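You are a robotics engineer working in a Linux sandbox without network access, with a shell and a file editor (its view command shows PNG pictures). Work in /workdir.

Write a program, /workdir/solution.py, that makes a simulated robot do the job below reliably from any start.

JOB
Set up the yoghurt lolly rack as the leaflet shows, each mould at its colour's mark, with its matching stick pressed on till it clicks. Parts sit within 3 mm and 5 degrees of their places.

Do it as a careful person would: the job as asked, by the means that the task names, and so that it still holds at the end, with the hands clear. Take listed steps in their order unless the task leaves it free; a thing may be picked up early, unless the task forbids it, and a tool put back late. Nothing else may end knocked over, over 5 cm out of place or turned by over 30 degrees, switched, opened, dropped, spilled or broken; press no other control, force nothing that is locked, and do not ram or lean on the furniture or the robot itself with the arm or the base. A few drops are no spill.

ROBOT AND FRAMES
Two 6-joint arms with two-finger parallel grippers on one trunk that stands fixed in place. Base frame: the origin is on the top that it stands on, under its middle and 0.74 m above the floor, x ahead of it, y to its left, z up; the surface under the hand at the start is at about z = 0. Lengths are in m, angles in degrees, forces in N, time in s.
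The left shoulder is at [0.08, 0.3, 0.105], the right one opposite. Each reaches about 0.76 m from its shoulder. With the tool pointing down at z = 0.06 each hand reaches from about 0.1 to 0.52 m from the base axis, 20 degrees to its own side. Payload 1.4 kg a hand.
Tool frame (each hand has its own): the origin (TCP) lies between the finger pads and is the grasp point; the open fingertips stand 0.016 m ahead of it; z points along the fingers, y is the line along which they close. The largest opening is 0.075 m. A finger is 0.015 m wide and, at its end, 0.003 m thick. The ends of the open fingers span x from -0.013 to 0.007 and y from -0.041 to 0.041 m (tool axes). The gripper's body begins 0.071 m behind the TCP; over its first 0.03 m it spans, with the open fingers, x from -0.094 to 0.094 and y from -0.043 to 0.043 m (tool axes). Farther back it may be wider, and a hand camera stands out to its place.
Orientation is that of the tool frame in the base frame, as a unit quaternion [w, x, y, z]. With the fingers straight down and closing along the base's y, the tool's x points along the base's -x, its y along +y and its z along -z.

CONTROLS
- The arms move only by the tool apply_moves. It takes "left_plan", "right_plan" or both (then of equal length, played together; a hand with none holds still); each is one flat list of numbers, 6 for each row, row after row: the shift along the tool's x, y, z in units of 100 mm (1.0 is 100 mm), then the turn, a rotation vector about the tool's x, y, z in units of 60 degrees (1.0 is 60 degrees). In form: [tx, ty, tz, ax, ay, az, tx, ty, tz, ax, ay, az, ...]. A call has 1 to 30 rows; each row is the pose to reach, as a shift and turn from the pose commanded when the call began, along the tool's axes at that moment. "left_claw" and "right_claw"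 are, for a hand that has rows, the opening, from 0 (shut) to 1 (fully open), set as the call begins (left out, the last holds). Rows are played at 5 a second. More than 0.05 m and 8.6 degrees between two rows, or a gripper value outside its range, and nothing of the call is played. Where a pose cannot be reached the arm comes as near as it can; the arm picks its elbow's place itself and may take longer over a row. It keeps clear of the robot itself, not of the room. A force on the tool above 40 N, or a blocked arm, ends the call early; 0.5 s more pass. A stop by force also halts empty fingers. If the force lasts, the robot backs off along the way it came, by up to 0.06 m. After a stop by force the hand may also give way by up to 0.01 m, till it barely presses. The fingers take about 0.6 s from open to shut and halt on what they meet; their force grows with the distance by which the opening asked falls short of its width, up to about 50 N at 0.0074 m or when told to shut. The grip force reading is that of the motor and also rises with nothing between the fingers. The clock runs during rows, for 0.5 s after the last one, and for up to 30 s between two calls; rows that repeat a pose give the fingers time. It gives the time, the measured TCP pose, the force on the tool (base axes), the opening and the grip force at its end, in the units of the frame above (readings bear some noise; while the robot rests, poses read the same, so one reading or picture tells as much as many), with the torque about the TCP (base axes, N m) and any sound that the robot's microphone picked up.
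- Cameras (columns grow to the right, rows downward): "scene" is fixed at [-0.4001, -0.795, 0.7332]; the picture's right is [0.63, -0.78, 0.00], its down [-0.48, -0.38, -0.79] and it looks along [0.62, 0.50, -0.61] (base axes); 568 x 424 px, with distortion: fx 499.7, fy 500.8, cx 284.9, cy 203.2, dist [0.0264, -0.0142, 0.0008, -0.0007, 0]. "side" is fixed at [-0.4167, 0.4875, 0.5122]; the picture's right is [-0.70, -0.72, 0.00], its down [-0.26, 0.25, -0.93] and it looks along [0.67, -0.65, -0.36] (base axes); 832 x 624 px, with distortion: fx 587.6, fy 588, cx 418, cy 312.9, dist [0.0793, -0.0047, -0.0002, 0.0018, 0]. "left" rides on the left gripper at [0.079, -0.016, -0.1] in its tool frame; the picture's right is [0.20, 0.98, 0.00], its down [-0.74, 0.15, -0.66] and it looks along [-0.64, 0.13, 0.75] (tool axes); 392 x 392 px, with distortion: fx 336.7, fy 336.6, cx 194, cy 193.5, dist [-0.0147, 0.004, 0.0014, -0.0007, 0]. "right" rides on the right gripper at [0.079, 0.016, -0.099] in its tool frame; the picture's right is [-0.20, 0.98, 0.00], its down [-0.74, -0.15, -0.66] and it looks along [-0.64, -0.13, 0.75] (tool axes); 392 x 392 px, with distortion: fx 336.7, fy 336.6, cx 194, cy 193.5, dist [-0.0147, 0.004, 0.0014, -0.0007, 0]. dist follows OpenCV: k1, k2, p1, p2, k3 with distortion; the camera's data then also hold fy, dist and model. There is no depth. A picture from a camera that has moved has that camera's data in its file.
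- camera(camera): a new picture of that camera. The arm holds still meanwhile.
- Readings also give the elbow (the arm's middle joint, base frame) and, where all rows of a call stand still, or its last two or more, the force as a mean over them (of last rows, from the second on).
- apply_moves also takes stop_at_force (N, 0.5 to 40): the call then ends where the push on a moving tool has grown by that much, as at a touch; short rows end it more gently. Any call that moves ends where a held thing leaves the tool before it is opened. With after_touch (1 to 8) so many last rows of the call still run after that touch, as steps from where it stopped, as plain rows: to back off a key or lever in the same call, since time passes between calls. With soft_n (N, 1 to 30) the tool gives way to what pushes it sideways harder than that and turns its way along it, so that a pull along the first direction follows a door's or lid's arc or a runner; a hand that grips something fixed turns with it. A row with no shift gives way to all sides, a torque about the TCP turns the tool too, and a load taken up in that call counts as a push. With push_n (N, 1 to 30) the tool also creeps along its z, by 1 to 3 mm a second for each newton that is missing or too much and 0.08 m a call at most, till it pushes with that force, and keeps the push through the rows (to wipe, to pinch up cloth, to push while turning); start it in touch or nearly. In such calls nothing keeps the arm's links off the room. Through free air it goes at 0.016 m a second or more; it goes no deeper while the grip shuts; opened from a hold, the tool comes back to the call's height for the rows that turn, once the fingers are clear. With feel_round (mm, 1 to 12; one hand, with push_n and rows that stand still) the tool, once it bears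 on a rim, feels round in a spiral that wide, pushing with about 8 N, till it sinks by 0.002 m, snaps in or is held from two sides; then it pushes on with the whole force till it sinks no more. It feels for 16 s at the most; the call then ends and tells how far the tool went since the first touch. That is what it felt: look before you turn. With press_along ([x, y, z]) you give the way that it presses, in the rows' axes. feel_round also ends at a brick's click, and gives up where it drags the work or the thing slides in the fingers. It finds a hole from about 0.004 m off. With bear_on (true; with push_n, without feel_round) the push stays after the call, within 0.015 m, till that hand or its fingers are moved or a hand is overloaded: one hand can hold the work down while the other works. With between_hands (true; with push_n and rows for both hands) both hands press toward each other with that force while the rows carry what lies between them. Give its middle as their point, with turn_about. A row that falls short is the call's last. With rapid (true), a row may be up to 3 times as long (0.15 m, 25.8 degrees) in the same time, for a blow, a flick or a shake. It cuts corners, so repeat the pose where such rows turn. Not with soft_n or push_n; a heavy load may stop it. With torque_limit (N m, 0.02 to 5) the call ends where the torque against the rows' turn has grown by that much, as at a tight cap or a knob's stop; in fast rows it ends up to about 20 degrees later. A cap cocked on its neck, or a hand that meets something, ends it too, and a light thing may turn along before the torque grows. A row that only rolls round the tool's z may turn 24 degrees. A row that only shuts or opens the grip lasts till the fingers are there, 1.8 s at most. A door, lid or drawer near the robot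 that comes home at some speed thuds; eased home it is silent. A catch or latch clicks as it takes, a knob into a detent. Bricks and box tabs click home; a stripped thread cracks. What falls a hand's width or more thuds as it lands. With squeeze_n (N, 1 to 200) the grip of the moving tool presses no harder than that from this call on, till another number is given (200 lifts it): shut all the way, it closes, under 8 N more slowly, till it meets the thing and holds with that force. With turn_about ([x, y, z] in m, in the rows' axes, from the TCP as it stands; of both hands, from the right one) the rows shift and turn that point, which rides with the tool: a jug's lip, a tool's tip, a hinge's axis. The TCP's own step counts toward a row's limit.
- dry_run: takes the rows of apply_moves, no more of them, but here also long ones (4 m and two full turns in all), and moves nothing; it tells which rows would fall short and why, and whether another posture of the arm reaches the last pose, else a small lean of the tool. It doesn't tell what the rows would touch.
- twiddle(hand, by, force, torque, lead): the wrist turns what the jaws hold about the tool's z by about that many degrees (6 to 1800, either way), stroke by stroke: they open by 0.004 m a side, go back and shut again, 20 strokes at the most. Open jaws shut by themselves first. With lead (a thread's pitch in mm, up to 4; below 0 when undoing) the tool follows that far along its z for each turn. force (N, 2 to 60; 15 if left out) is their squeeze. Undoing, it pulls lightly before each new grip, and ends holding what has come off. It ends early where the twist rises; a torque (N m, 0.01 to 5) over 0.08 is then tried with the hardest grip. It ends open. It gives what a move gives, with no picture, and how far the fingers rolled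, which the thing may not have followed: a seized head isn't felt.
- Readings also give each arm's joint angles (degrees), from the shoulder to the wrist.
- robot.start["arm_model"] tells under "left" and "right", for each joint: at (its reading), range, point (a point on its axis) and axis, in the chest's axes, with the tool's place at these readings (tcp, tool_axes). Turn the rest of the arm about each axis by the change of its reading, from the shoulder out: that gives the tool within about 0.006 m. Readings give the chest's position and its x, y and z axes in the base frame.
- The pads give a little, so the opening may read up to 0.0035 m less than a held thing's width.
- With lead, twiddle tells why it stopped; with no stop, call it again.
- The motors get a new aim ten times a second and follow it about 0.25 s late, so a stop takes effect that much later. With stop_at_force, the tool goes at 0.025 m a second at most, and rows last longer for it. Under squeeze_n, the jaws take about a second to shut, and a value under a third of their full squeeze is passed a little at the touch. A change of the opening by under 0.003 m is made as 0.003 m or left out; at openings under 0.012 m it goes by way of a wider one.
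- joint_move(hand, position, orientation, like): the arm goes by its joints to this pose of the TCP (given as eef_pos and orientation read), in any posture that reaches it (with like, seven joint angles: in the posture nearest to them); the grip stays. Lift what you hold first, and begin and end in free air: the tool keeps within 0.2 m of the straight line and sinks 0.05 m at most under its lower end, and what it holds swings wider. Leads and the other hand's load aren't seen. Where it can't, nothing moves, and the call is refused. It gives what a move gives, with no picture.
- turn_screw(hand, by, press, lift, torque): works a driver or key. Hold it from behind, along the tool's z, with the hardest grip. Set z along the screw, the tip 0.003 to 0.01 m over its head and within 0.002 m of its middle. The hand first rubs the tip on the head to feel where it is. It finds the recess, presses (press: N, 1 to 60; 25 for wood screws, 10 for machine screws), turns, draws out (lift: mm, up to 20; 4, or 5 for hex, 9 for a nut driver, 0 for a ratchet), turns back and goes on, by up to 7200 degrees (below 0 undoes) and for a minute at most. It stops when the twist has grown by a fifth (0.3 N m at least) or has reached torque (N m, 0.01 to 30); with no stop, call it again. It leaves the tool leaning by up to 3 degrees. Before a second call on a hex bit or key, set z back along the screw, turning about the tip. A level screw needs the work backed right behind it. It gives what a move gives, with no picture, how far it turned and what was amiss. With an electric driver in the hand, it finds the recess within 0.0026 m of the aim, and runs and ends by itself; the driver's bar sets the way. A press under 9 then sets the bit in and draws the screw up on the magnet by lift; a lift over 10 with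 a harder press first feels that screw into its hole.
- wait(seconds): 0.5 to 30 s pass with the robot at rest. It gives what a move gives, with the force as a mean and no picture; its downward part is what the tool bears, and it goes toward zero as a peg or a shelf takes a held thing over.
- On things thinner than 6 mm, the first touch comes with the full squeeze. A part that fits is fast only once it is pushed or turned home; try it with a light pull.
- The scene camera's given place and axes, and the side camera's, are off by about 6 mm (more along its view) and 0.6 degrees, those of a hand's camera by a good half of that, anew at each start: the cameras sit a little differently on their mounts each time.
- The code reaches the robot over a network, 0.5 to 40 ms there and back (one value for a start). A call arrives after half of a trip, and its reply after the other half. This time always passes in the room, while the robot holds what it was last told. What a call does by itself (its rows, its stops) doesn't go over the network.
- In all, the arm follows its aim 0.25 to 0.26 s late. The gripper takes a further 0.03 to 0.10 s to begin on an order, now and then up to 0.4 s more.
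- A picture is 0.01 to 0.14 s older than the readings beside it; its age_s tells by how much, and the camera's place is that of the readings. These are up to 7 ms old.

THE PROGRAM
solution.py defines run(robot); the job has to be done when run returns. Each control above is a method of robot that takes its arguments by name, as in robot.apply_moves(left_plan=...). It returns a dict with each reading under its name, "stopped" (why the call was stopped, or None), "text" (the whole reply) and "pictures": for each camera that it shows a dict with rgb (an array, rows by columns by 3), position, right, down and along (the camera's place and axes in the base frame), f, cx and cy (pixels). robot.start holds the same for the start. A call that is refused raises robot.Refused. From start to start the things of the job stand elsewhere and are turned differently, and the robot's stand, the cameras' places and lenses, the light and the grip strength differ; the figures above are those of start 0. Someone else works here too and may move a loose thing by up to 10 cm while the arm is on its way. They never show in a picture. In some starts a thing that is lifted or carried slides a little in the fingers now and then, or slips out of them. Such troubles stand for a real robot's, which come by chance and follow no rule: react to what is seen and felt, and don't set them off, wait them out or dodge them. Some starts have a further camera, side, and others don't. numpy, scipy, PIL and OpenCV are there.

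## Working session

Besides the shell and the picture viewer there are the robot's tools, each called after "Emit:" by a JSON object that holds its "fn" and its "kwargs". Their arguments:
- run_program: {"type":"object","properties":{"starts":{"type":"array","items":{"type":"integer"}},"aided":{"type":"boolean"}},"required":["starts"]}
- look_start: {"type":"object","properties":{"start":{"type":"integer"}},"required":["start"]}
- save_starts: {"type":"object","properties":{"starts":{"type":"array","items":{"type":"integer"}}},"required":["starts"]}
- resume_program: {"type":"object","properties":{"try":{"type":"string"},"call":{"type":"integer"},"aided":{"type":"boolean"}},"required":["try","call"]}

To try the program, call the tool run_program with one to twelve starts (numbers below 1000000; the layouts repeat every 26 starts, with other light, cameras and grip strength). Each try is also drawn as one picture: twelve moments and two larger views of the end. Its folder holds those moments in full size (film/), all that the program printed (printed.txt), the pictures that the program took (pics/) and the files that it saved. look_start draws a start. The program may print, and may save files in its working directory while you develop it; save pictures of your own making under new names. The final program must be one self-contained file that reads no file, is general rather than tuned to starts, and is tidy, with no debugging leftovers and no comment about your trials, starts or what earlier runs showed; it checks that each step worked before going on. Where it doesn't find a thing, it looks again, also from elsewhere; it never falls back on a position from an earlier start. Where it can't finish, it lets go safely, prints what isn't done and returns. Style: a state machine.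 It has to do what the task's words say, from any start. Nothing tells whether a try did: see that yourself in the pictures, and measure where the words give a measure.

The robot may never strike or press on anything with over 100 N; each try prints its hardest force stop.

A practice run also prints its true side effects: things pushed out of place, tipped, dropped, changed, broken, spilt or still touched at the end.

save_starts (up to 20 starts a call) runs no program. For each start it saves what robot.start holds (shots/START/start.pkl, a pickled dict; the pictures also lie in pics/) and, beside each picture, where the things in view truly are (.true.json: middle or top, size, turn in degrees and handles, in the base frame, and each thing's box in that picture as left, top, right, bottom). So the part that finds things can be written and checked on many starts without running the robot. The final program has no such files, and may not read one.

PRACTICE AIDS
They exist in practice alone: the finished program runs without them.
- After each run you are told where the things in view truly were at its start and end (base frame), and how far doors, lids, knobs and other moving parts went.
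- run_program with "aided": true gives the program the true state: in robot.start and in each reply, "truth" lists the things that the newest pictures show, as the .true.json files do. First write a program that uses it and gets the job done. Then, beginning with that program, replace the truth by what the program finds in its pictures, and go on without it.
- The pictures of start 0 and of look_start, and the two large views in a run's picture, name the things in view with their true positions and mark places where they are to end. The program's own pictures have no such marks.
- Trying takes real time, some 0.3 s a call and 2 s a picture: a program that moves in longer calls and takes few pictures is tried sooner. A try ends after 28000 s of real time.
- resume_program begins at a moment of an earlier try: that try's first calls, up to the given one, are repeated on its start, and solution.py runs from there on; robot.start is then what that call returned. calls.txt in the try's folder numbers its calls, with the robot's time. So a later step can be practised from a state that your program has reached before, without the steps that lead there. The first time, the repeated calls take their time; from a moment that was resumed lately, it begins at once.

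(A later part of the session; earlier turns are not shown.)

```bash
cd /workdir && cat src/50_paths* src/55_grasps*
```

```text
# --------------------------------------------------------------------------
# Room to move in, paths through it, and postures to look from.
# --------------------------------------------------------------------------

HOME = np.array([0, -30, 98, 78, 0, 0]) * DEG  # drawn in, high up
PARKED = np.array([(swing, *shape, 0, 0) for swing in range(-125, 126, 25)
                   for shape in ((-30, 98, 78), (-48, 118, 70), (-15, 45, 70))]) * DEG
JOINT_REACH = np.array([0.4, 0.5, 0.4, 0.25, 0.18, 0.1])  # how far each joint swings the hand
TABLE = box((6000, 6000, 100), (0, 0, -50))
ROOMY = 30 * MM  # clearances are not measured beyond this
MARGIN = 15 * MM  # what a path keeps from all things, except near its ends
WRIST_AHEAD = 30 * MM  # of the first axis, on which the arm cannot be steered
TALLEST_PART = 0.105  # what stands on the table stays below this
FENCE = 0.245  # an arm stays this near to its foot until the leaflet and the wall are known


class Space:
    """The clearance of an arm with this opening, and with a load (balls in the tool's axes)."""

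    def __init__(self, world, arm, gap, load=None, but=(), more=(), alone=False):
        self.arm, self.fenced, other = arm, world.leaflet.place is None, world.other(arm)
        shunned = STAND[1:] + ([] if self.fenced else world.leaflet.boxes()[2:])
        boxes = world.boxes(but, arm) + [TABLE, *more]
        if other.offering:
            boxes += other.boxes()
        elif not alone:
            shunned += other.boxes() + (other.held.boxes() if other.held else [])
        boxes += [(pose, half, radius + 0.015) for pose, half, radius in shunned]
        self.boxes = Boxes(boxes + [(arm.foot @ pose, half, radius) for pose, half, radius in FOOT])
        self.bodies = arm.bodies(gap) + ([] if load is None else [(6, load)])
        self.floor = -1.0

    def clearance(self, q):
        frames = self.arm.frames(q)
        room = np.minimum(ROOMY, (inverse(frames[0]) @ frames[4])[:, X, 3] - WRIST_AHEAD)
        upper_arm = inverse(frames[1])
        for link, balls in self.bodies:
            middle = balls[:, :3].mean(0)
            extent = (np.linalg.norm(balls[:, :3] - middle, axis=1) + balls[:, 3]).max()
            points, radii = apply(frames[link], balls[:, :3]), balls[:, 3]
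            near = self.boxes.distances(points.mean(1)) < extent + ROOMY
            near[-len(FOOT):] &= link > 1
            chosen, postures = np.nonzero(near)
            np.minimum.at(room, postures, (self.boxes.distances(points[postures], chosen) - radii).min(1))
            if link == 6:
                x, y, z = np.moveaxis(apply(upper_arm, points), -1, 0)
                beside = np.sqrt(x ** 2 + y ** 2 + (z - np.clip(z, 0, UPPER_ARM)) ** 2) - 0.037
                room = np.minimum(room, (np.minimum(beside, points[..., 2] - self.floor) - radii).min(1))
            if self.fenced:
                out = np.linalg.norm(points[..., :2] - self.arm.foot[:2, 3], axis=-1) + radii
                room = np.minimum(room, FENCE + 0.015 - out.max(1))
        return room

    def lowest(self, q):
        """The height of the lowest point of the hand and its load."""
        pose = self.arm.pose(q)
        return np.min([(apply(pose, balls[:, :3])[..., 2] - balls[:, 3]).min(-1)
                       for link, balls in self.bodies if link == 6], 0)

    def free(self, a, b, margin):
        """Whether the straight way between two postures keeps a margin, which is a function of them."""
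        line = postures_along([a, b], 0.012)
        return all((self.clearance(part) > margin(part)).all() for part in (line[2::5], line) if len(part))

    def routes(self, start, goal):
        """Likely ways from start to goal, the shortest first."""
        ups = [[end + share * np.r_[0, HOME[1:4] - end[1:4], 0, 0] for share in (0.15, 0.4, 1)]
               + [np.r_[end[0], HOME[1:]]] for end in (start, goal)]
        middle = (start + goal + np.r_[start[0] + goal[0], 2 * HOME[1:]]) / 4
        detours = np.clip(np.random.default_rng(0).normal(middle, 0.45, (80, 6)), LOWER_LIMITS, UPPER_LIMITS)
        detours = detours[self.clearance(detours) > MARGIN][:20]
        vias = [[]] + [[via] for via in [*ups[0], *ups[1], *detours]] + [[a, b] for a in ups[0] for b in ups[1]]
        vias += [[a, via, b] for a in ups[0][:2] for via in detours for b in ups[1][:2]]
        return sorted(([start, *via, goal] for via in vias), key=lambda route: sum(map(travel, route, route[1:])))

    def path(self, start, goal):
        """Postures from start to goal, above the parts if that can be done; None if there are none."""
        ends = np.array([start, goal])
        room, routes = self.clearance(ends) - 1.5 * MM, self.routes(start, goal)
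        floor = min(TALLEST_PART, self.lowest(ends).min() - MARGIN - 3 * MM)
        found = None
        for self.floor, widening in ((floor, 0.15), (-1.0, 0.15), (-1.0, 0.02)):
            known = {}

            def margin(q):
                return np.minimum(MARGIN, (room + widening * travel(q[:, None], ends)).min(1))

            def passable(a, b):
                key = a.tobytes() + b.tobytes()
                if key not in known:
                    known[key] = self.free(a, b, margin)
                return known[key]

            found = found or next((route for route in routes if all(map(passable, route, route[1:]))), None)
        return found

    def hover(self, pose, height):
        """A roomy posture about this far above or behind a pose, from which it is a short way in."""
        outward = np.arctan2(*(pose[:2, 3] - self.arm.foot[:2, 3])[::-1])
        at = flat(*pose[:2, 3], outward, pose[2, 3])
        poses = np.array([shift(z=height * share * up) @ at @ turn(Y, -lean * DEG) @ inverse(at)
                          @ pose @ shift(z=-height * share * (1 - up))
                          for share in (1, 0.6, 0.3) for lean in (0, 8, 18) for up in (1, 0.5, 0)])
        goal, _ = self.arm.angles(pose)
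        q, possible = self.arm.angles(poses)
        room = np.where(possible, self.clearance(q), -1)
        margin = min(self.clearance(goal[None])[0] - 1.5 * MM, 5 * MM)
        for index in np.argsort(-np.minimum(room, 18 * MM) + np.arange(len(q)) * 1e-4):
            if room[index] > margin and self.free(q[index], goal, lambda _: margin):
                return q[index]
        return goal

    def aside(self, pose):
        """The roomiest posture a hand's width to the side of a pose."""
        poses = np.array([shift(z=up) @ pose @ shift(y=side) for up in (0, 0.04) for side in (0.08, -0.08)] + [pose])
        q, possible = self.arm.angles(poses)
        return q[np.where(possible, np.minimum(self.clearance(q), MARGIN), -1).argmax()]


def travel(a, b):
    """About how far the hand goes between two postures."""
    return np.linalg.norm((a - b) * JOINT_REACH, axis=-1)


def postures_along(route, step):
    return np.vstack([np.linspace(a, b, int(travel(a, b) / step) + 2) for a, b in zip(route, route[1:])])


class Outlooks:
    """Many postures of an arm from which its camera looks at the table."""

    def __init__(self, world, arm):
        random = np.random.default_rng(1)
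        q = random.uniform(LOWER_LIMITS, UPPER_LIMITS, (150000, 6))
        q[:, 1] = random.uniform(-55, 55, len(q)) * DEG
        q[:, 3] = random.uniform(115, 200, len(q)) * DEG - q[:, 1] - q[:, 2]
        q = q[np.abs(q[:, 3]) < UPPER_LIMITS[3]]
        cameras = arm.ideal_pose(q) @ arm.given_mount
        q = q[(cameras[:, 2, 2] < -0.5) & (cameras[:, 2, 3] > 0.17)]
        self.fenced = q[Space(world, arm, OPEN, alone=True).clearance(q) > 15 * MM]
        self.free = np.vstack([self.fenced[:1000], q[:5000]])

    @staticmethod
    def quality(view, cameras, points):
        """How well each camera pose would show each point, from 0 to 1, if nothing is in between."""
        seen = apply(inverse(cameras), points)
        pixels, distance = view.project(seen), np.linalg.norm(seen, axis=-1)
        clear = cv2.distanceTransform(np.pad(~view.covered, 1).astype(np.uint8), cv2.DIST_L2, 3)[1:-1, 1:-1]
        around = clear[view.index(pixels)] * distance / view.focal[0] * (seen[..., 2] > 0.08)
        steep = (cameras[:, None, 2, 3] - points[:, 2]) / distance
        return ramp(around, 0.015, 0.05) * ramp(distance, 1.0, 0.25) * ramp(steep, 0.25, 0.75)


# --------------------------------------------------------------------------
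# Grasps, and plans that bring a part to its goal: straight there, or with a
# new grasp after a stopover on the table or in the other hand.
# --------------------------------------------------------------------------

APPROACH = 30 * MM  # the straight way in to a grasp, and out of it
OPEN_BY, RELEASE_BY = 14 * MM, 7 * MM
STOPOVER_COST, HANDOVER_COST = 3.0, 3.0
SKEWS = [0] + [6] * 3 + [12] * 8 + [18] * 24  # degrees, for the rounds of a search for a pick
INSERTION = {"plate": 24 * MM, "mould": 59 * MM, "stick": 61 * MM}
STOPOVERS = {"mould": [rest for rest, _, _ in RESTS["mould"][:2]], "stick": [rest for rest, _, _ in RESTS["stick"][1:3]]}
WAIST = {"mould": 45 * MM, "stick": 0.0}  # two hands can hold a part above and below this
HAND_EXTREMES = np.array([(0, 0, 15, 1), (79, 0, -99, 24), (-85, 0, -78, 11)]) * MM
ACROSS, ALONG, UPRIGHT = shift(), turn(Z, np.pi / 2), turn(X, np.pi / 2)  # how the jaws close

# The tool's pose in a part's axes, the width between the pads, a cost, whether the grasp
# is fit to put the part into the rack, and how askew the jaws come at it for want of room.
GRASP = np.dtype([("pose", float, (4, 4)), ("width", float), ("cost", float), ("exact", bool),
                  ("skew", float, (4, 4))])


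def grasps(point, jaws, width, depths, cost, exact=False, leans=None):
    """Grasps at a point, which lies so deep behind the fingertips, at many leans."""
    leans = leans or (range(-120, 121, 6) if exact else range(-180, 180, 8))
    return np.array([
        (shift(*np.multiply(point, MM)) @ jaws @ turn(Z, flip) @ turn(Y, np.pi + lean * DEG)
         @ shift(z=(depth - 16) * MM), width * MM, cost + (depths[0] - depth) / 20, exact, shift())
        for depth in depths for flip in (0, np.pi) for lean in leans], GRASP)


GRASPS = {
    "plate": np.concatenate([grasps((x, 0, 4), ACROSS, 58, [11], abs(x) / 25, True, range(-40, 41, 8))
                             for x in (0, -20, 20, -40, 40)]),
    "mould": np.concatenate([
        grasps((0, 0, 70), ACROSS, 26, [13], 0, True), grasps((0, 0, 76), ACROSS, 27, [9], 0.3, True),
        grasps((0, 0, 70), ALONG, 47, [13], 0, True), grasps((0, 0, 76), ALONG, 48, [9], 0.3, True),
        grasps((0, 0, 45), ALONG, 43, [9], 0.7), grasps((0, 0, 45), ACROSS, 24, [13], 0.7),
        grasps((0, 0, 18), ALONG, 40, [7], 0.7), grasps((0, 0, 18), ACROSS, 21, [13], 0.7)]),
    "stick": np.concatenate([
        grasps((0, 0, 24), ACROSS, 8, [13], 0, True), grasps((0, 0, 29), ACROSS, 8, [7], 0.4, True),
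        grasps((0, 0, 24), ALONG, 21, [13], 0, True), grasps((0, 0, 28), ALONG, 21, [10, 6], 0.3, True),
        grasps((0, 0, 34), ACROSS, 8, [6], 1.2, True), grasps((0, 0, 34), ALONG, 21, [6], 1.2, True),
        grasps((0, 0, 1.8), ALONG, 55.6, [10, 5], 1), grasps((0, 0, -32), ACROSS, 3.4, [13], 0.2),
        grasps((0, 0, -24), ALONG, 12, [9, 5], 0.8), grasps((0, 0, -42), ALONG, 12, [8], 1.2),
        *[grasps((x, 0, -1.4), UPRIGHT, 10, [3], 2) for x in (-18, 18)]]),
}


def meeting_poses(count=2500):
    """Poses in the air between the arms, turned every way."""
    random = np.random.default_rng(0)
    spots = random.uniform((0.22, -0.12, 0.19), (0.38, 0.12, 0.3), (count, 3))
    yaw, roll = random.uniform(-np.pi, np.pi, (2, count))
    return shift(*spots.T) @ turn(Z, yaw) @ turn(X, np.arccos(random.uniform(-1, 1, count))) @ turn(Z, roll)


MEETINGS = meeting_poses()


def load_of(thing, grip):
    balls = BALLS[thing.kind]
    return np.c_[apply(grip, balls[:, :3]), balls[:, 3]]


def lift_of(thing, pose):
    """How far a part has to rise straight up before it is free."""
    return INSERTION[thing.kind] if pose[Z, Z] > 0.7 else 12 * MM


def cheapest(options):
    return min(options, key=lambda option: option[0].min())


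class Planner:
    """Plans for one part. Costs are arrays with a row for each arm and a column for each grasp."""

    def __init__(self, world, thing, tries=1):
        self.world, self.thing, self.grasps = world, thing, GRASPS[thing.kind].copy()
        if thing.holder:
            self.grasps = np.append(self.grasps, thing.grasp)
            self.grasps["pose"][-1] = inverse(thing.grip)
        self.none = np.full((len(world.arms), len(self.grasps)), np.inf)
        self.random = np.random.default_rng(tries)
        # After failures, other grasps get their chance.
        self.fees = self.grasps["cost"] + self.random.random(self.none.shape) * np.clip(tries - 2, 0, 3)

    def costs(self, pose, rise, opening, before, skews=shift(), more=()):
        """Adds what each grasp costs for the part at this pose; infinite where it cannot be done."""
        costs, poses = self.none.copy(), pose @ self.grasps["pose"] @ skews
        for arm, row, earlier in zip(self.world.arms, costs, before):
            chosen = np.flatnonzero(np.isfinite(earlier) & arm.angles(poses, 0)[1])
            tools = poses[chosen]
            tools = np.stack([tools, tools @ shift(z=-APPROACH / 2), tools @ shift(z=-APPROACH),
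                              shift(z=rise / 2) @ tools, shift(z=rise) @ tools], 1)
            q, possible = arm.angles(tools, 1)
            possible = possible.all(1) & (np.abs(q - q[:, :1]).max((1, 2)) < 1)
            widths = self.grasps["width"][chosen]
            for width in np.unique(widths[possible]):
                these = possible & (widths == width)
                entering = Space(self.world, arm, min(width + opening, OPEN), but=[self.thing],
                                 more=[*self.thing.boxes(pose), *more], alone=True)
                rising = Space(self.world, arm, width, but=[self.thing], alone=True)
                room = np.minimum(entering.clearance(q[these, :3].reshape(-1, 6)).reshape(-1, 3).min(1),
                                  rising.clearance(q[these, 3:].reshape(-1, 6)).reshape(-1, 2).min(1))
                row[chosen[these]] = np.where(room > 1 * MM, 2 * ramp(room, 3.5 * MM, 1 * MM)
                                              + 1.5 * ramp(slack(q[these]).min(1), 8 * DEG, 0), np.inf)
        return costs + before

    def picks(self, pose, before, skews=shift()):
        return self.costs(pose, lift_of(self.thing, pose), OPEN_BY, before, skews)

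    def obstructed(self, goal):
        """Whether a stray part lies where this one has to go in."""
        balls = np.vstack([load_of(self.thing, shift(z=height) @ goal) for height in (0, 0.03, 0.06)])
        strays = [other for other in self.world.moulds + self.world.sticks
                  if other is not self.thing and not other.missing and not other.fitted]
        return any((Boxes(stray.boxes()).distances(balls[:, :3]) < balls[:, 3] - 3 * MM).any() for stray in strays)

    def placings(self, goal):
        if self.obstructed(goal):
            return self.none
        leans = np.arccos(np.clip(-self.grasps["pose"][:, Z, Z], -1, 1))
        before = np.where(self.grasps["exact"], (leans / (50 * DEG)) ** 2, self.none)
        return self.costs(goal, INSERTION[self.thing.kind], RELEASE_BY, before)

    def passes(self, finals):
        """What it should cost to reach the goal from each grasp by one hand-over, or by two."""
        if self.thing.kind not in WAIST:
            return self.none
        height, upward = self.grasps["pose"][:, Z, 3] - WAIST[self.thing.kind], self.grasps["pose"][:, Z, Z]
        best = (finals + self.fees).min(1, keepdims=True)
        return np.minimum(np.where((height < 5 * MM) & (upward > -0.4), best[::-1] + HANDOVER_COST, np.inf),
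                          np.where((height > -5 * MM) & (upward < 0.4), best + 2 * HANDOVER_COST, np.inf))

    def starts(self):
        """The grasps in which the part can leave where it is."""
        best = self.none.copy()
        if self.thing.holder:
            best[self.world.arms.index(self.thing.holder), -1] = 0
        for degrees in SKEWS:
            if best.min() < 1 + degrees / 4:
                break
            angles = self.random.normal(size=(2, len(self.grasps))) * degrees * DEG
            skews = turn(X, angles[0]) @ turn(Z, angles[1])
            costs = self.picks(self.thing.pose, self.fees + np.hypot(*angles) / (6 * DEG), skews)
            better = costs.min(0) < best.min(0)
            best[:, better], self.grasps["skew"][better] = costs[:, better], skews[better]
        return best

    def bounds(self, poses, costs):
        """A quick lower bound on the cost of using any of the grasps at each of the poses."""
        best = np.full(len(poses), np.inf)
        heights = apply(poses[0] @ self.grasps["pose"], HAND_EXTREMES[:, :3])[..., 2] - HAND_EXTREMES[:, 3]
        for arm, row in zip(self.world.arms, np.where(heights.min(1) > 2 * MM, costs, np.inf)):
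            chosen = np.argsort(row)[:min(np.isfinite(row).sum(), 40)]
            _, possible = arm.angles(shift(z=0.02) @ poses[:, None] @ self.grasps["pose"][chosen], 0)
            best = np.minimum(best, np.where(possible, row[chosen], np.inf).min(1, initial=np.inf))
        return best

    def free_spots(self, rest):
        """Poses in which the part could rest on the table, and how cramped it is there."""
        world = self.world
        spots = grid(world.leaflet.pose, (-0.6, 0.6), (-0.5, 0.1), 0.035)
        spots = spots[(spots[:, 0] > 0.08) & world.within_reach(spots, 0.52)]
        room = Boxes(world.boxes([self.thing])).distances(np.c_[spots, np.full(len(spots), 0.01)]).min(0)
        least = 0.055 if rest[Z, Z] > 0.9 else 0.07
        spots, room = spots[room > least], room[room > least]
        angles = np.arange(0, 360, 20) * DEG
        poses = flat(spots[:, :1], spots[:, 1:], angles) @ rest
        return poses.reshape(-1, 4, 4), np.repeat(ramp(room, least + 0.05, least), len(angles))

    def stopovers(self, starts, onward, goal):
        """Options to set the part down on the table, and to take it anew."""
        onward, options = onward + self.fees, []
        limit = onward.min() + 4 * STOPOVER_COST
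        for rest, flip in itertools.product(STOPOVERS[self.thing.kind], (shift(), HALF_TURN)):
            poses, crowding = self.free_spots(rest @ flip)
            detours = crowding + np.linalg.norm(poses[:, :3, 3] - goal[:3, 3], axis=1) + STOPOVER_COST
            bounds = self.bounds(poses, starts) + detours + np.minimum(self.bounds(poses, onward), limit)
            for index in np.argsort(bounds + 2 * self.random.random(len(poses)))[:30]:
                costs = self.picks(poses[index], starts) if np.isfinite(bounds[index]) else self.none
                if np.isfinite(costs).any():
                    later = min(self.picks(poses[index], onward).min(), limit)
                    options.append((costs + detours[index] + later, poses[index]))
            if options:
                break
        return options

    def handovers(self, onward):
        """Options for the other hand to take the held part."""
        thing, giver = self.thing, self.thing.holder
        q, _ = giver.angles(MEETINGS @ inverse(thing.grip))
        chosen = np.flatnonzero(slack(q) > 10 * DEG)
        space = Space(self.world, giver, giver.gap, load_of(thing, thing.grip), alone=True)
        chosen = chosen[space.clearance(q[chosen]) > 25 * MM]
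        # The hands are to keep well apart.
        hand = Boxes([(inverse(thing.pose) @ pose, half, radius) for pose, half, radius in giver.boxes()])
        before, index = onward + self.fees + HANDOVER_COST, self.world.arms.index(giver)
        before[index], before[:, -1] = np.inf, np.inf
        for column in np.flatnonzero(before[1 - index] < before.min() + 2.5):
            grasp = self.grasps[column]
            balls = np.vstack([balls for link, balls in giver.bodies(grasp["width"] + OPEN_BY) if link == 6])
            room = (hand.distances(apply(grasp["pose"], balls[:, :3])) - balls[:, 3]).min()
            before[:, column] += 3 * ramp(room, 20 * MM, 5 * MM) if room > 5 * MM else np.inf
        before[before > (onward + self.fees + HANDOVER_COST)[1 - index].min() + 2.5] = np.inf
        efforts = travel(q[chosen], giver.q) + self.random.random(len(chosen))
        order = chosen[np.argsort(self.bounds(MEETINGS[chosen], before) + efforts)[:60]] if len(chosen) else ()
        options = ((self.costs(MEETINGS[at], 0, OPEN_BY, before, more=giver.boxes(q[at])), MEETINGS[at])
                   for at in order)
        return itertools.islice((option for option in options if np.isfinite(option[0]).any()), 6)

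    def plan(self, goals, setbacks=0):
        """The next move of the cheapest plan: its cost, the arm, the grasp and where the part goes.

        The more setbacks there have been, the sooner the part is set down for a new grasp.
        """
        starts, placings = self.starts(), [self.placings(goal) for goal in goals]
        options = [(starts + costs, goal) for costs, goal in zip(placings, goals)]
        finals = np.min(placings, 0)
        passes = self.passes(finals)
        if not self.thing.holder:
            options.append((starts + passes, None))
        elif (starts + passes).min() < (starts + finals).min():
            options += self.handovers(np.minimum(finals, passes))
        options = [(costs + setbacks ** 2, pose) for costs, pose in options]
        if self.thing.kind in WAIST and cheapest(options)[0].min() > starts.min() + STOPOVER_COST + 1.5:
            options += self.stopovers(starts, np.minimum(finals, passes), goals[0])
        costs, pose = cheapest(options)
        arm, grasp = np.unravel_index(costs.argmin(), costs.shape)
        return costs.min(), self.world.arms[arm], self.grasps[grasp], pose
```

Emit:
{"fn": "run_program", "kwargs": {"starts": [1,2], "aided": true}}

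```text
start 1: the program ran to its end; ended at 1035 s after 720 calls; force stops 0; side effects: none; picture: runs/014_start1/film.png
truly, at the start (base frame, m): rack base middle [0.239, -0.167, 0.033], turned -96.0 degrees; slotted plate middle [0.377, -0.172, 0.018], turned -87.0 degrees; lolly mould middle [0.111, 0.147, 0.043], turned -18.0 degrees; lolly mould middle [0.314, 0.234, 0.043], turned -175.0 degrees; lolly mould middle [0.117, 0.048, 0.043], turned -114.0 degrees; lolly mould middle [0.241, 0.121, 0.043], turned 20.0 degrees; lolly mould middle [0.321, 0.132, 0.043], turned 150.0 degrees; lolly stick middle [0.29, -0.425, 0.055], turned -90.0 degrees; lolly stick middle [0.107, -0.451, 0.018], turned 44.0 degrees; lolly stick middle [0.356, -0.613, 0.018], turned 76.0 degrees; lolly stick middle [0.1, -0.58, 0.018], turned 18.0 degrees; lolly stick middle [0.36, -0.425, 0.055], turned -90.0 degrees; plate rest middle [0.377, -0.172, 0.007], turned -87.0 degrees; stick block middle [0.29, -0.47, 0.028], turned -90.0 degrees; leaflet middle [0.563, -0.071, 0.133], turned -86.0 degrees
truly, at the end (base frame, m): rack base middle [0.239, -0.167, 0.033], turned -96.0 degrees; slotted plate middle [0.24, -0.166, 0.054], turned -96.0 degrees; lolly mould middle [0.253, -0.039, 0.049], turned -97.0 degrees; lolly mould middle [0.246, -0.103, 0.049], turned 84.0 degrees; lolly mould middle [0.239, -0.167, 0.049], turned -96.0 degrees; lolly mould middle [0.232, -0.23, 0.049], turned 84.0 degrees; lolly mould middle [0.225, -0.294, 0.049], turned 83.0 degrees; lolly stick middle [0.253, -0.038, 0.084], turned 83.0 degrees; lolly stick middle [0.246, -0.103, 0.084], turned 83.0 degrees; lolly stick middle [0.238, -0.167, 0.084], turned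 -96.0 degrees; lolly stick middle [0.232, -0.23, 0.084], turned 84.0 degrees; lolly stick middle [0.225, -0.293, 0.084], turned -97.0 degrees; stick block middle [0.29, -0.47, 0.028], turned -90.0 degrees; plate rest middle [0.377, -0.172, 0.007], turned -87.0 degrees
fitted 11 calls 721 wall 1414 cpu 117

start 2: the program ran to its end; ended at 1431 s after 1090 calls; force stops 3, the hardest at 42 N; side effects: none; picture: runs/014_start2/film.png
truly, at the start (base frame, m): rack base middle [0.285, -0.243, 0.033], turned -89.0 degrees; slotted plate middle [0.392, -0.219, 0.018], turned -91.0 degrees; lolly mould middle [0.2, 0.099, 0.043], turned -120.0 degrees; lolly mould middle [0.156, 0.17, 0.043], turned -5.0 degrees; lolly mould middle [0.152, -0.023, 0.043], turned 165.0 degrees; lolly mould middle [0.278, 0.006, 0.043], turned -26.0 degrees; lolly mould middle [0.38, 0.034, 0.043], turned 163.0 degrees; lolly stick middle [0.304, -0.487, 0.055], turned -91.0 degrees; lolly stick middle [0.064, -0.469, 0.018], turned -53.0 degrees; lolly stick middle [0.264, -0.732, 0.018], turned 161.0 degrees; lolly stick middle [0.092, -0.59, 0.018], turned -88.0 degrees; lolly stick middle [0.406, -0.492, 0.054], turned 23.0 degrees; plate rest middle [0.392, -0.219, 0.007], turned -91.0 degrees; leaflet middle [0.555, -0.299, 0.133], turned -90.0 degrees; stick block middle [0.304, -0.532, 0.028], turned -91.0 degrees
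truly, at the end (base frame, m): rack base middle [0.286, -0.243, 0.033], turned -89.0 degrees; slotted plate middle [0.286, -0.243, 0.054], turned -89.0 degrees; lolly mould middle [0.283, -0.115, 0.049], turned -89.0 degrees; lolly mould middle [0.284, -0.179, 0.049], turned -89.0 degrees; lolly mould middle [0.286, -0.242, 0.049], turned 91.0 degrees; lolly mould middle [0.288, -0.307, 0.055], turned -89.0 degrees; lolly mould middle [0.289, -0.371, 0.049], turned 92.0 degrees; lolly stick middle [0.283, -0.115, 0.084], turned -88.0 degrees; lolly stick middle [0.284, -0.179, 0.084], turned 91.0 degrees; lolly stick middle [0.286, -0.242, 0.083], turned 91.0 degrees; lolly stick middle [0.298, -0.3, 0.092], turned 87.0 degrees; lolly stick middle [0.289, -0.371, 0.084], turned 92.0 degrees; stick block middle [0.304, -0.532, 0.028], turned -91.0 degrees; plate rest middle [0.392, -0.219, 0.007], turned -91.0 degrees; leaflet middle [0.555, -0.299, 0.133], turned -90.0 degrees
fitted 8 calls 1091 wall 2281 cpu 168
```

```bash
cd /workdir && cat runs/014_start1/printed.txt | cut -c1-170 | head -150
```

```text
fitted 11 calls 721 wall 1414 cpu 117
```

View /workdir/runs/014_start1/film.png

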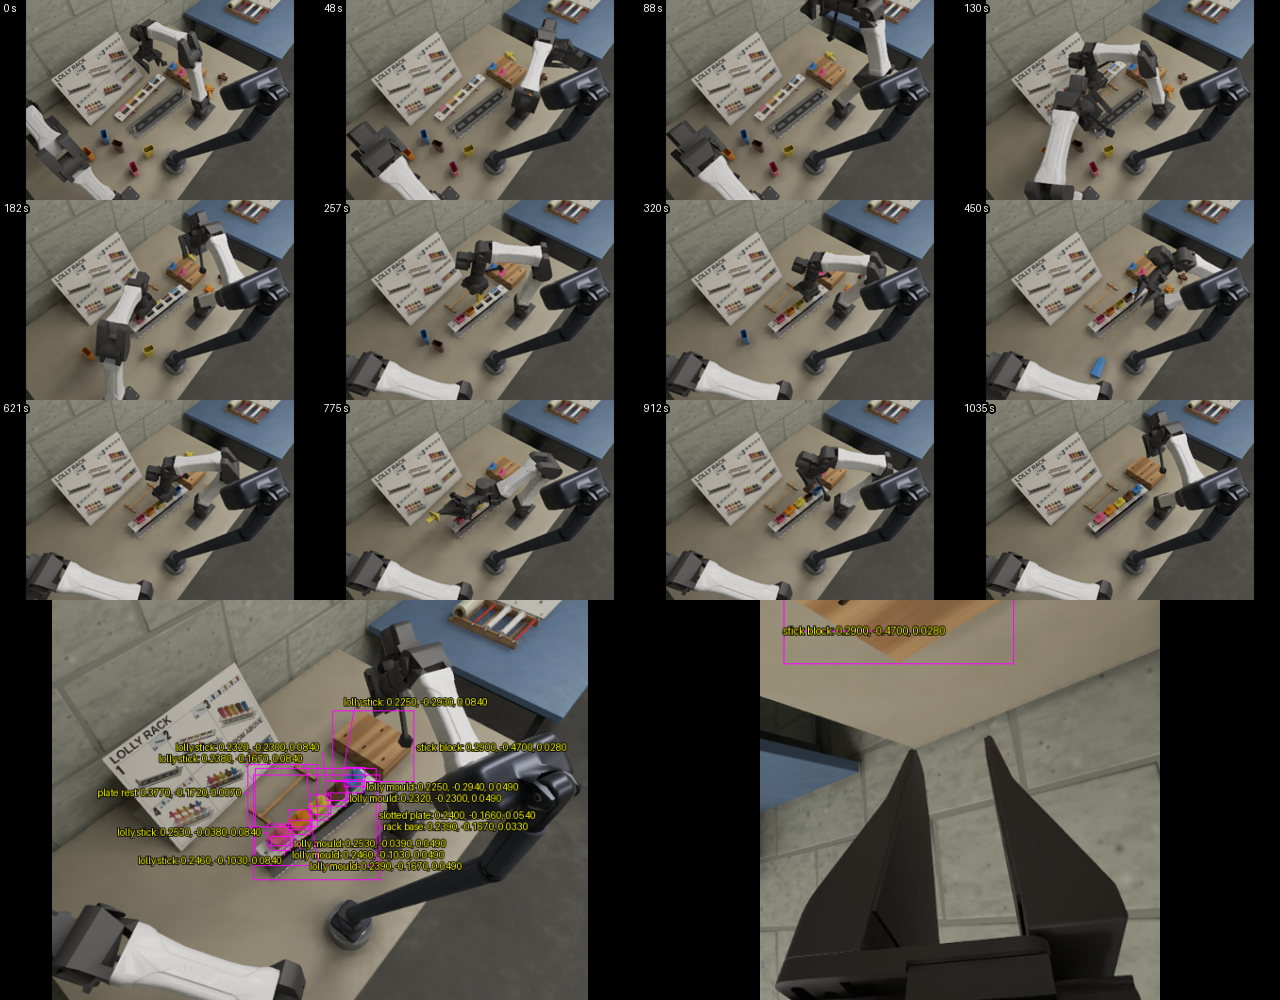

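```bash
cd /workdir && cat tr.sh && cat dev/hooks.py && ls runs/014_start1 && sh tr.sh 014_start1 | cut -c1-150 | grep -v " press " | head -150
```

```text
# tr.sh RUN FROM TO : compact trace
awk -v a=${2:-0} -v b=${3:-99999} '$1+0>=a && $1+0<=b || $1+0==0 && a==0' /workdir/runs/$1/trace.txt | grep -v '^[0-9]* > \(locate\|take\|carry\|align\|lower\|press\|release\|recover\)' | sed -e 's/  */ /g; s/\[ /[/g; s/ \]/]/g; s/ mould/M/g; s/ stick/S/g; s/ None$//; s/-0\. /0 /g; s/\. / /g' | cut -c1-${W:-150}


# ---- development only: everything goes to files, little to the reply ----
import pickle, time, traceback, os, builtins
_T = open('trace.txt', 'w'); _LOG = []; _JOB = []
def print(*a):
    builtins.print(len(_LOG) - 1, *a, file=_T, flush=True)
_now = lambda: len(_LOG) - 1
class Logged:
    def __init__(s, robot):
        s.robot, s.start, s.Refused = robot, robot.start, robot.Refused; _LOG.append(('start', {}, robot.start))
    def __getattr__(s, name):
        f = getattr(s.robot, name)
        def call(**k):
            r = f(**k); c = dict(r)
            c['pictures'] = {n: {**p, 'rgb': cv2.imencode('.png', np.ascontiguousarray(p['rgb']))[1]} for n, p in r.get('pictures', {}).items()}
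            _LOG.append((name, k, c)); return r
        return call
def _wrap(name):
    f = getattr(Job, name)
    def g(s):
        print('>', name, s.thing and s.thing.name, s.arm and s.arm.side[0], _LOG[-1][2].get('time_s')); return f(s)
    g.__name__ = name; setattr(Job, name, g)
for _n in 'survey locate reach take carry align lower ease press release recover inspect finish shuffle'.split():
    if hasattr(Job, _n): _wrap(_n)
def run(robot):
    r = Logged(robot); t = time.time(); c = time.process_time(); job = None
    try: job = Job(r); job.run()
    except Exception: print(traceback.format_exc()); builtins.print(traceback.format_exc()[-400:])
    finally:
        pickle.dump(_LOG, open('log.pkl', 'wb')); pickle.dump(_SNAP, open('snap.pkl', 'wb'))
        builtins.print('fitted', job and sum(t.fitted for t in job.world.things), 'calls', len(_LOG), 'wall %.0f cpu %.0f' % (time.time() - t, time.process_time() - c))
calls.txt
film
film.png
log.pkl
pics
printed.txt
snap.pkl
solution.py
trace.txt
0 > survey None None 0.0
17 found leaflet [0.469 -0.086 0.] up 1.00
17 found block [0.299 -0.474 0.] up 1.00
17 found pinkS [0.3 -0.429 0.063] up 1.00
17 found orangeM [0.324 0.23 -0.] up 1.00
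17 found yellowM [0.126 0.042 -0.] up 1.00
17 found yellowS [0.373 -0.622 0.016] up 0.00
17 found brownS [0.111 -0.593 0.017] up 0.00
17 found blueS [0.37 -0.43 0.062] up 1.00
17 found blueM [0.331 0.126 -0.] up 1.00
19 found base [0.247 -0.171 0.] up 1.00
22 found pinkM [0.115 0.144 0.] up 1.00
22 found brownM [0.246 0.119 -0.] up 1.00
41 found orangeS [0.12 -0.459 0.018] up -0.03
46 plan 0.2 right [0 0 9.] [0 0 -1.] 58 skew 0 [0.24 -0.17 0.05]
46 > reach plate r
54 plate taken [0.2 0.2 0.3 0.8 0 -0.2] gap 57.8 True
57 first look [0.6 -0.1 0.1 0 0.2 -0.7] (np.int64(183), np.float64(0.79))
57 plan 0.3 right [-1 0 8.] [0 0 -1.] 58 skew 0 [0.25 -0.17 0.05]
68 plate down [0.1 0 -0.2 -0.2 0.3 0.5]
73 plate rests [0.7 0.1 -0.1 0.8 0 0.6] True False
73 plan 0.8 left [1 0 83.] [-0.2 0 -1.] 27 skew 0 [0.26 -0.04 0.01]
74 > reach pinkM l 151.4
82 pinkM taken [-0.3 0.2 0.2 0 0.8 -0.1] gap 26.3 True
85 first look [-0.5 -0.7 -0.2 0.7 -0.1 0.2] (np.int64(128), np.float64(0.98))
85 plan 0.4 left [1 0 83.] [-0.2 0 -1.] 27 skew 0 [0.26 -0.04 0.01]
99 pinkM down [1.1 -1 0.2 1.3 1.5 2.6]
104 pinkM rests [-0.3 0.2 -1.9 -0.7 -0.8 -0.6] True False
104 plan 0.8 left [-2 0 83.] [0.3 0 -1.] 27 skew 0 [0.25 -0.1 0.01]
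104 > reach orangeM l
112 orangeM taken [0 0.2 -0.2 0.8 -0.7 0.4] gap 26.4 True
115 first look [0.6 -0.5 -0.5 -0.3 -0.3 1.] (np.int64(139), np.float64(0.99))
115 plan 0.6 left [-2 0 84.] [0.3 0 -1.] 27 skew 0 [0.25 -0.1 0.01]
130 orangeM down [0.4 -1.1 0.1 5.1 1.7 2.3]
135 orangeM rests [-0.5 0.4 0.3 -0.3 0.6 -0.1] True False
135 plan 0.6 right [-1 0 83.] [0.2 0 -1.] 27 skew 0 [0.25 -0.17 0.01]
136 > reach yellowM r 236.6
145 yellowM taken [0 0.1 0.1 0 -0.8 -0.6] gap 26.3 True
148 first look [0.8 0.4 0.2 -0.5 0 -3.1] (np.int64(133), np.float64(0.95))
148 plan 0.4 right [-1 0 79.] [0.2 0 -1.] 27 skew 0 [0.25 -0.17 0.01]
160 yellowM down [0.1 0.1 0.2 -0.2 0.3 0.1]
165 yellowM rests [0.5 0 -0.4 -0.7 -0.4 0.1] True False
165 plan 0.8 right [-3 0 82.] [0.4 0 -0.9] 27 skew 0 [0.24 -0.23 0.01]
165 > reach brownM r
174 brownM taken [0.1 0 0.1 1.3 -0.3 1.] gap 26.2 True
177 first look [0.1 0 0.9 -0.2 -1 -0.8] (np.int64(136), np.float64(0.92))
177 plan 1.5 right [-2 1 83.] [0.4 0 -0.9] 27 skew 0 [0.24 -0.23 0.01]
190 brownM down [0 -0.3 -0.3 1.7 -0.6 -0.4]
195 brownM rests [-0.7 0.9 0.6 1.1 -1.8 -1.6] False False
195 plan 0.7 right [-2 0 83.] [0.3 0 -1.] 27 skew 0 [0.24 -0.23 0.01]
195 > reach brownM r
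203 brownM taken [0 -0.3 -0.2 0.3 1.1 -0.6] gap 26.1 True
206 first look [-1.4 -2.2 0.7 -0.7 -1.3 -1.5] (np.int64(142), np.float64(0.76))
206 plan 1.3 right [-2 1 81.] [0.3 0 -1.] 27 skew 0 [0.24 -0.23 0.01]
220 brownM down [-2 -2.2 -0.6 4.2 -2.6 6.5]
220 > ease brownM r
228 brownM down [-0.6 -0.7 0.4 3.5 -3 1.4]
233 brownM rests [-1.7 -0.3 0.2 0.4 -2.5 -0.8] False False
233 plan 1.1 right [-3 0 82.] [0.4 0 -0.9] 27 skew 0 [0.24 -0.23 0.01]
233 > reach brownM r
242 brownM taken [0 -0.1 0.1 -0.8 0 -0.7] gap 26.2 True
245 first look [-1.1 -0.4 3 -0.6 -0.8 -1.] (np.int64(132), np.float64(0.98))
245 plan 1.4 right [-3 1 80.] [0.4 0 -0.9] 27 skew 0 [0.24 -0.23 0.01]
259 brownM down [-0.2 -1 0.1 4.6 -1.3 1.6]
264 brownM rests [-2.5 2.2 2.2 2.6 -2.9 0.6] False False
264 plan 4.2 left [0 -1 73.] [0 0.2 -1.] 47 skew 0 [0.11 -0.1 0.]
265 > reach blueM l 398.4
274 blueM taken [-0.2 0 -0.1 0.5 -0.5 0.2] gap 46.2 True
277 first look [-0.1 -0.2 0 -0.7 -0.2 -0.] (np.int64(136), np.float64(0.96))
277 plan 4.2 left [0 -1 73.] [0 0.2 -1.] 47 skew 0 [0.13 0.08 0.]
284 in hand search blueM False
284 lower: the blueM does not show in the hand
292 found blueM [0.133 0.082 0.009] up 0.03 moved 7
292 plan 11.4 right [0 9 18.] [0 -1 0.] 40 skew 5 [0.18 0.08 0.02]
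293 > reach blueM r 450.0
304 blueM taken [0 -0.5 -0.2 -0.7 0.4 -0.] gap 40.9 True
308 first look [-1.1 -0.8 1.2 -1.5 0.3 0.5] (np.int64(112), np.float64(0.89))
308 plan 8.2 right [0 9 16.] [0 -1 0.] 40 skew 5 [0.19 0.08 0.02]
323 blueM rests [-2.4 -0.3 -0.7 -1 -3 0.2] False False
323 plan 4.6 left [0 8 21.] [0 -0.9 -0.4] 40 skew 0 True
324 > reach blueM l 493.6
333 blueM taken [-0.1 0.4 0.1 0.7 0 -0.] gap 40.2 True
336 first look [-0.2 -0.4 0.5 -1.1 -0.6 0.3] (np.int64(186), np.float64(0.95))
336 plan 8.0 left [-1 8 22.] [0 -0.9 -0.4] 40 skew 0 [0.23 0.11 0.02]
351 blueM rests [-5.3 0.3 0.3 0.7 -7.7 3.6] False False
351 plan 5.5 left [0 9 20.] [0 -1 -0.2] 40 skew 0 True
351 > reach blueM l
360 blueM taken [0 -0.2 0.1 -0.8 0.2 0.4] gap 40.3 True
363 first look [-0.5 -0.8 0.2 -1 -0.3 0.2] (np.int64(170), np.float64(0.97))
363 plan 4.6 right [-1 0 73.] [0.2 0 -1.] 26 skew 0 [0.35 -0.09 0.29]
366 > reach blueM r
374 blueM taken [0.5 0.3 -0.2 0 -1.4 1.] gap 25.3 True
379 first look [0.8 -0.4 -0.5 -1.4 -0.1 -1.4] (np.int64(123), np.float64(0.96))
379 plan 1.7 right [-2 0 72.] [0.2 0 -1.] 26 skew 0 [0.23 -0.29 0.01]
393 blueM down [0.3 0.2 0.2 1 0.4 0.3]
398 blueM rests [0.2 1.1 -0.3 0.5 -0.5 0.2] True False
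398 plan 0.9 right [0 0 73.] [0.1 0 -1.] 26 skew 0 [0.24 -0.23 0.01]
398 > reach brownM r
406 brownM taken [0.4 0.2 0.3 0.6 -0.4 -0.1] gap 25.4 True
409 first look [-0.9 0 0.7 -0.6 0.1 -1.2] (np.int64(118), np.float64(0.65))
409 plan 1.0 right [0 0 72.] [0.1 0 -1.] 26 skew 0 [0.24 -0.23 0.01]
422 brownM down [0 -0.2 0.1 1.1 -0.6 1.8]
427 brownM rests [-0.8 2.4 0.1 -1.9 -1.6 -1.] True False
427 plan 4.4 right [0 6 2.] [0 -1 0.] 56 skew 0 True
427 > reach orangeS r
435 orangeS taken [0 -0.5 0.1 0.1 0.7 -0.3] gap 55.0 True
438 first look [0.2 0 0.2 -0.2 0 -0.4] (np.int64(127), np.float64(0.93))
438 plan 3.9 right [0 5 2.] [0 -1 0.] 56 skew 0 [0.23 0.16 0.02]
455 orangeS rests [-0.1 0 0 0.5 0.2 -1.2] False False
455 plan 0.6 left [0 1 27.] [0 -0.5 -0.9] 21 skew 0 [0.25 -0.1 0.09]
456 > reach orangeS l 677.2
465 orangeS taken [0.2 0 -0.2 1 -0.5 0.4] gap 19.9 True
468 first look [0.5 -0.2 0.3 -0.3 -0.1 0.8] (np.int64(84), np.float64(0.98))
468 plan 0.7 left [0 3 27.] [0 -0.5 -0.9] 21 skew 0 [0.25 -0.1 0.09]
498 orangeS rests [0.1 0.6 0.2 -0.4 0.4 2.3] True False
498 plan 4.3 right [0 6 -27.] [0 -0.9 0.4] 12 skew 0 True
500 > reach yellowS r 736.1
505 found yellowS [0.312 -0.632 0.017] up -0.37 moved 61
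505 reach: the yellowS is not where it was
508 plan 3.7 right [0 0 -35.] [0.1 0 1.] 3 skew 0 True
508 > reach yellowS r 747.2
518 yellowS taken [-0.3 -0.1 -0.3 -0.3 0.3 -1.1] gap 2.2 True
521 first look [-0.1 1.8 0 0.6 0.2 -1.1] (np.int64(85), np.float64(0.95))
521 plan 3.5 left [-1 0 27.] [0.5 0 -0.9] 8 skew 0 [0.26 0.08 0.26]
524 > reach yellowS l
533 yellowS taken [0.1 -0.1 -0.4 -0.8 -0.5 -0.3] gap 7.1 True
538 first look [-0.2 0.3 -0.4 0.8 -0.5 -1.] (np.int64(120), np.float64(0.95))
538 plan 0.7 left [-1 0 26.] [0.5 0 -0.9] 8 skew 0 [0.24 -0.17 0.09]
567 yellowS rests [0.4 -2 0.4 -2.2 -1 4.1] True False
567 plan 4.4 right [0 6 27.] [0 -1 0.1] 21 skew 0 [0.07 -0.59 0.02]
568 > reach brownS r 844.2
577 brownS taken [-0.2 -0.2 0 -0.9 0 0.4] gap 20.7 True
580 first look [0.3 0.2 -1 0.5 -0.2 0.] (np.int64(97), np.float64(0.93))
580 plan 4.1 right [0 6 27.] [0 -1 0.1] 21 skew 0 [0.19 -0.69 0.02]
597 brownS rests [-0.6 0 -0.4 0.2 -0.2 -0.4] False False
597 plan 0.7 right [0 1 27.] [0 -0.5 -0.9] 21 skew 0 [0.24 -0.23 0.09]
597 > reach brownS r
607 brownS taken [0.1 -0.1 0 -0.4 1.5 1.1] gap 20.0 True
610 first look [-0.9 0.2 1.2 0.9 0.1 0.4] (np.int64(118), np.float64(0.92))
610 plan 1.0 right [0 2 28.] [0 -0.5 -0.9] 21 skew 0 [0.24 -0.23 0.09]
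642 brownS rests [1.3 -1 -0.1 0.3 0 2.3] True False
642 plan 0.3 right [1 0 27.] [-0.3 0 -1.] 8 skew 0 [0.26 -0.04 0.09]
642 > reach pinkS r
650 pinkS taken [-0.2 0.1 -0.1 -0.6 -0.5 0.4] gap 7.1 True
653 first look [0.2 -1.5 0 -1 0.3 0.8] (np.int64(96), np.float64(0.92))
653 plan 0.6 right [3 0 28.] [-0.3 0 -1.] 8 skew 0 [0.26 -0.04 0.09]
677 pinkS rests [-0.2 1.8 0.7 0.9 -0.3 3.1] True False
677 plan 0.3 right [0 1 27.] [0 -0.3 -1.] 21 skew 0 [0.23 -0.29 0.09]
677 > reach blueS r
686 blueS taken [0.4 0 0 -0.6 -0.3 -0.] gap 19.8 True
```

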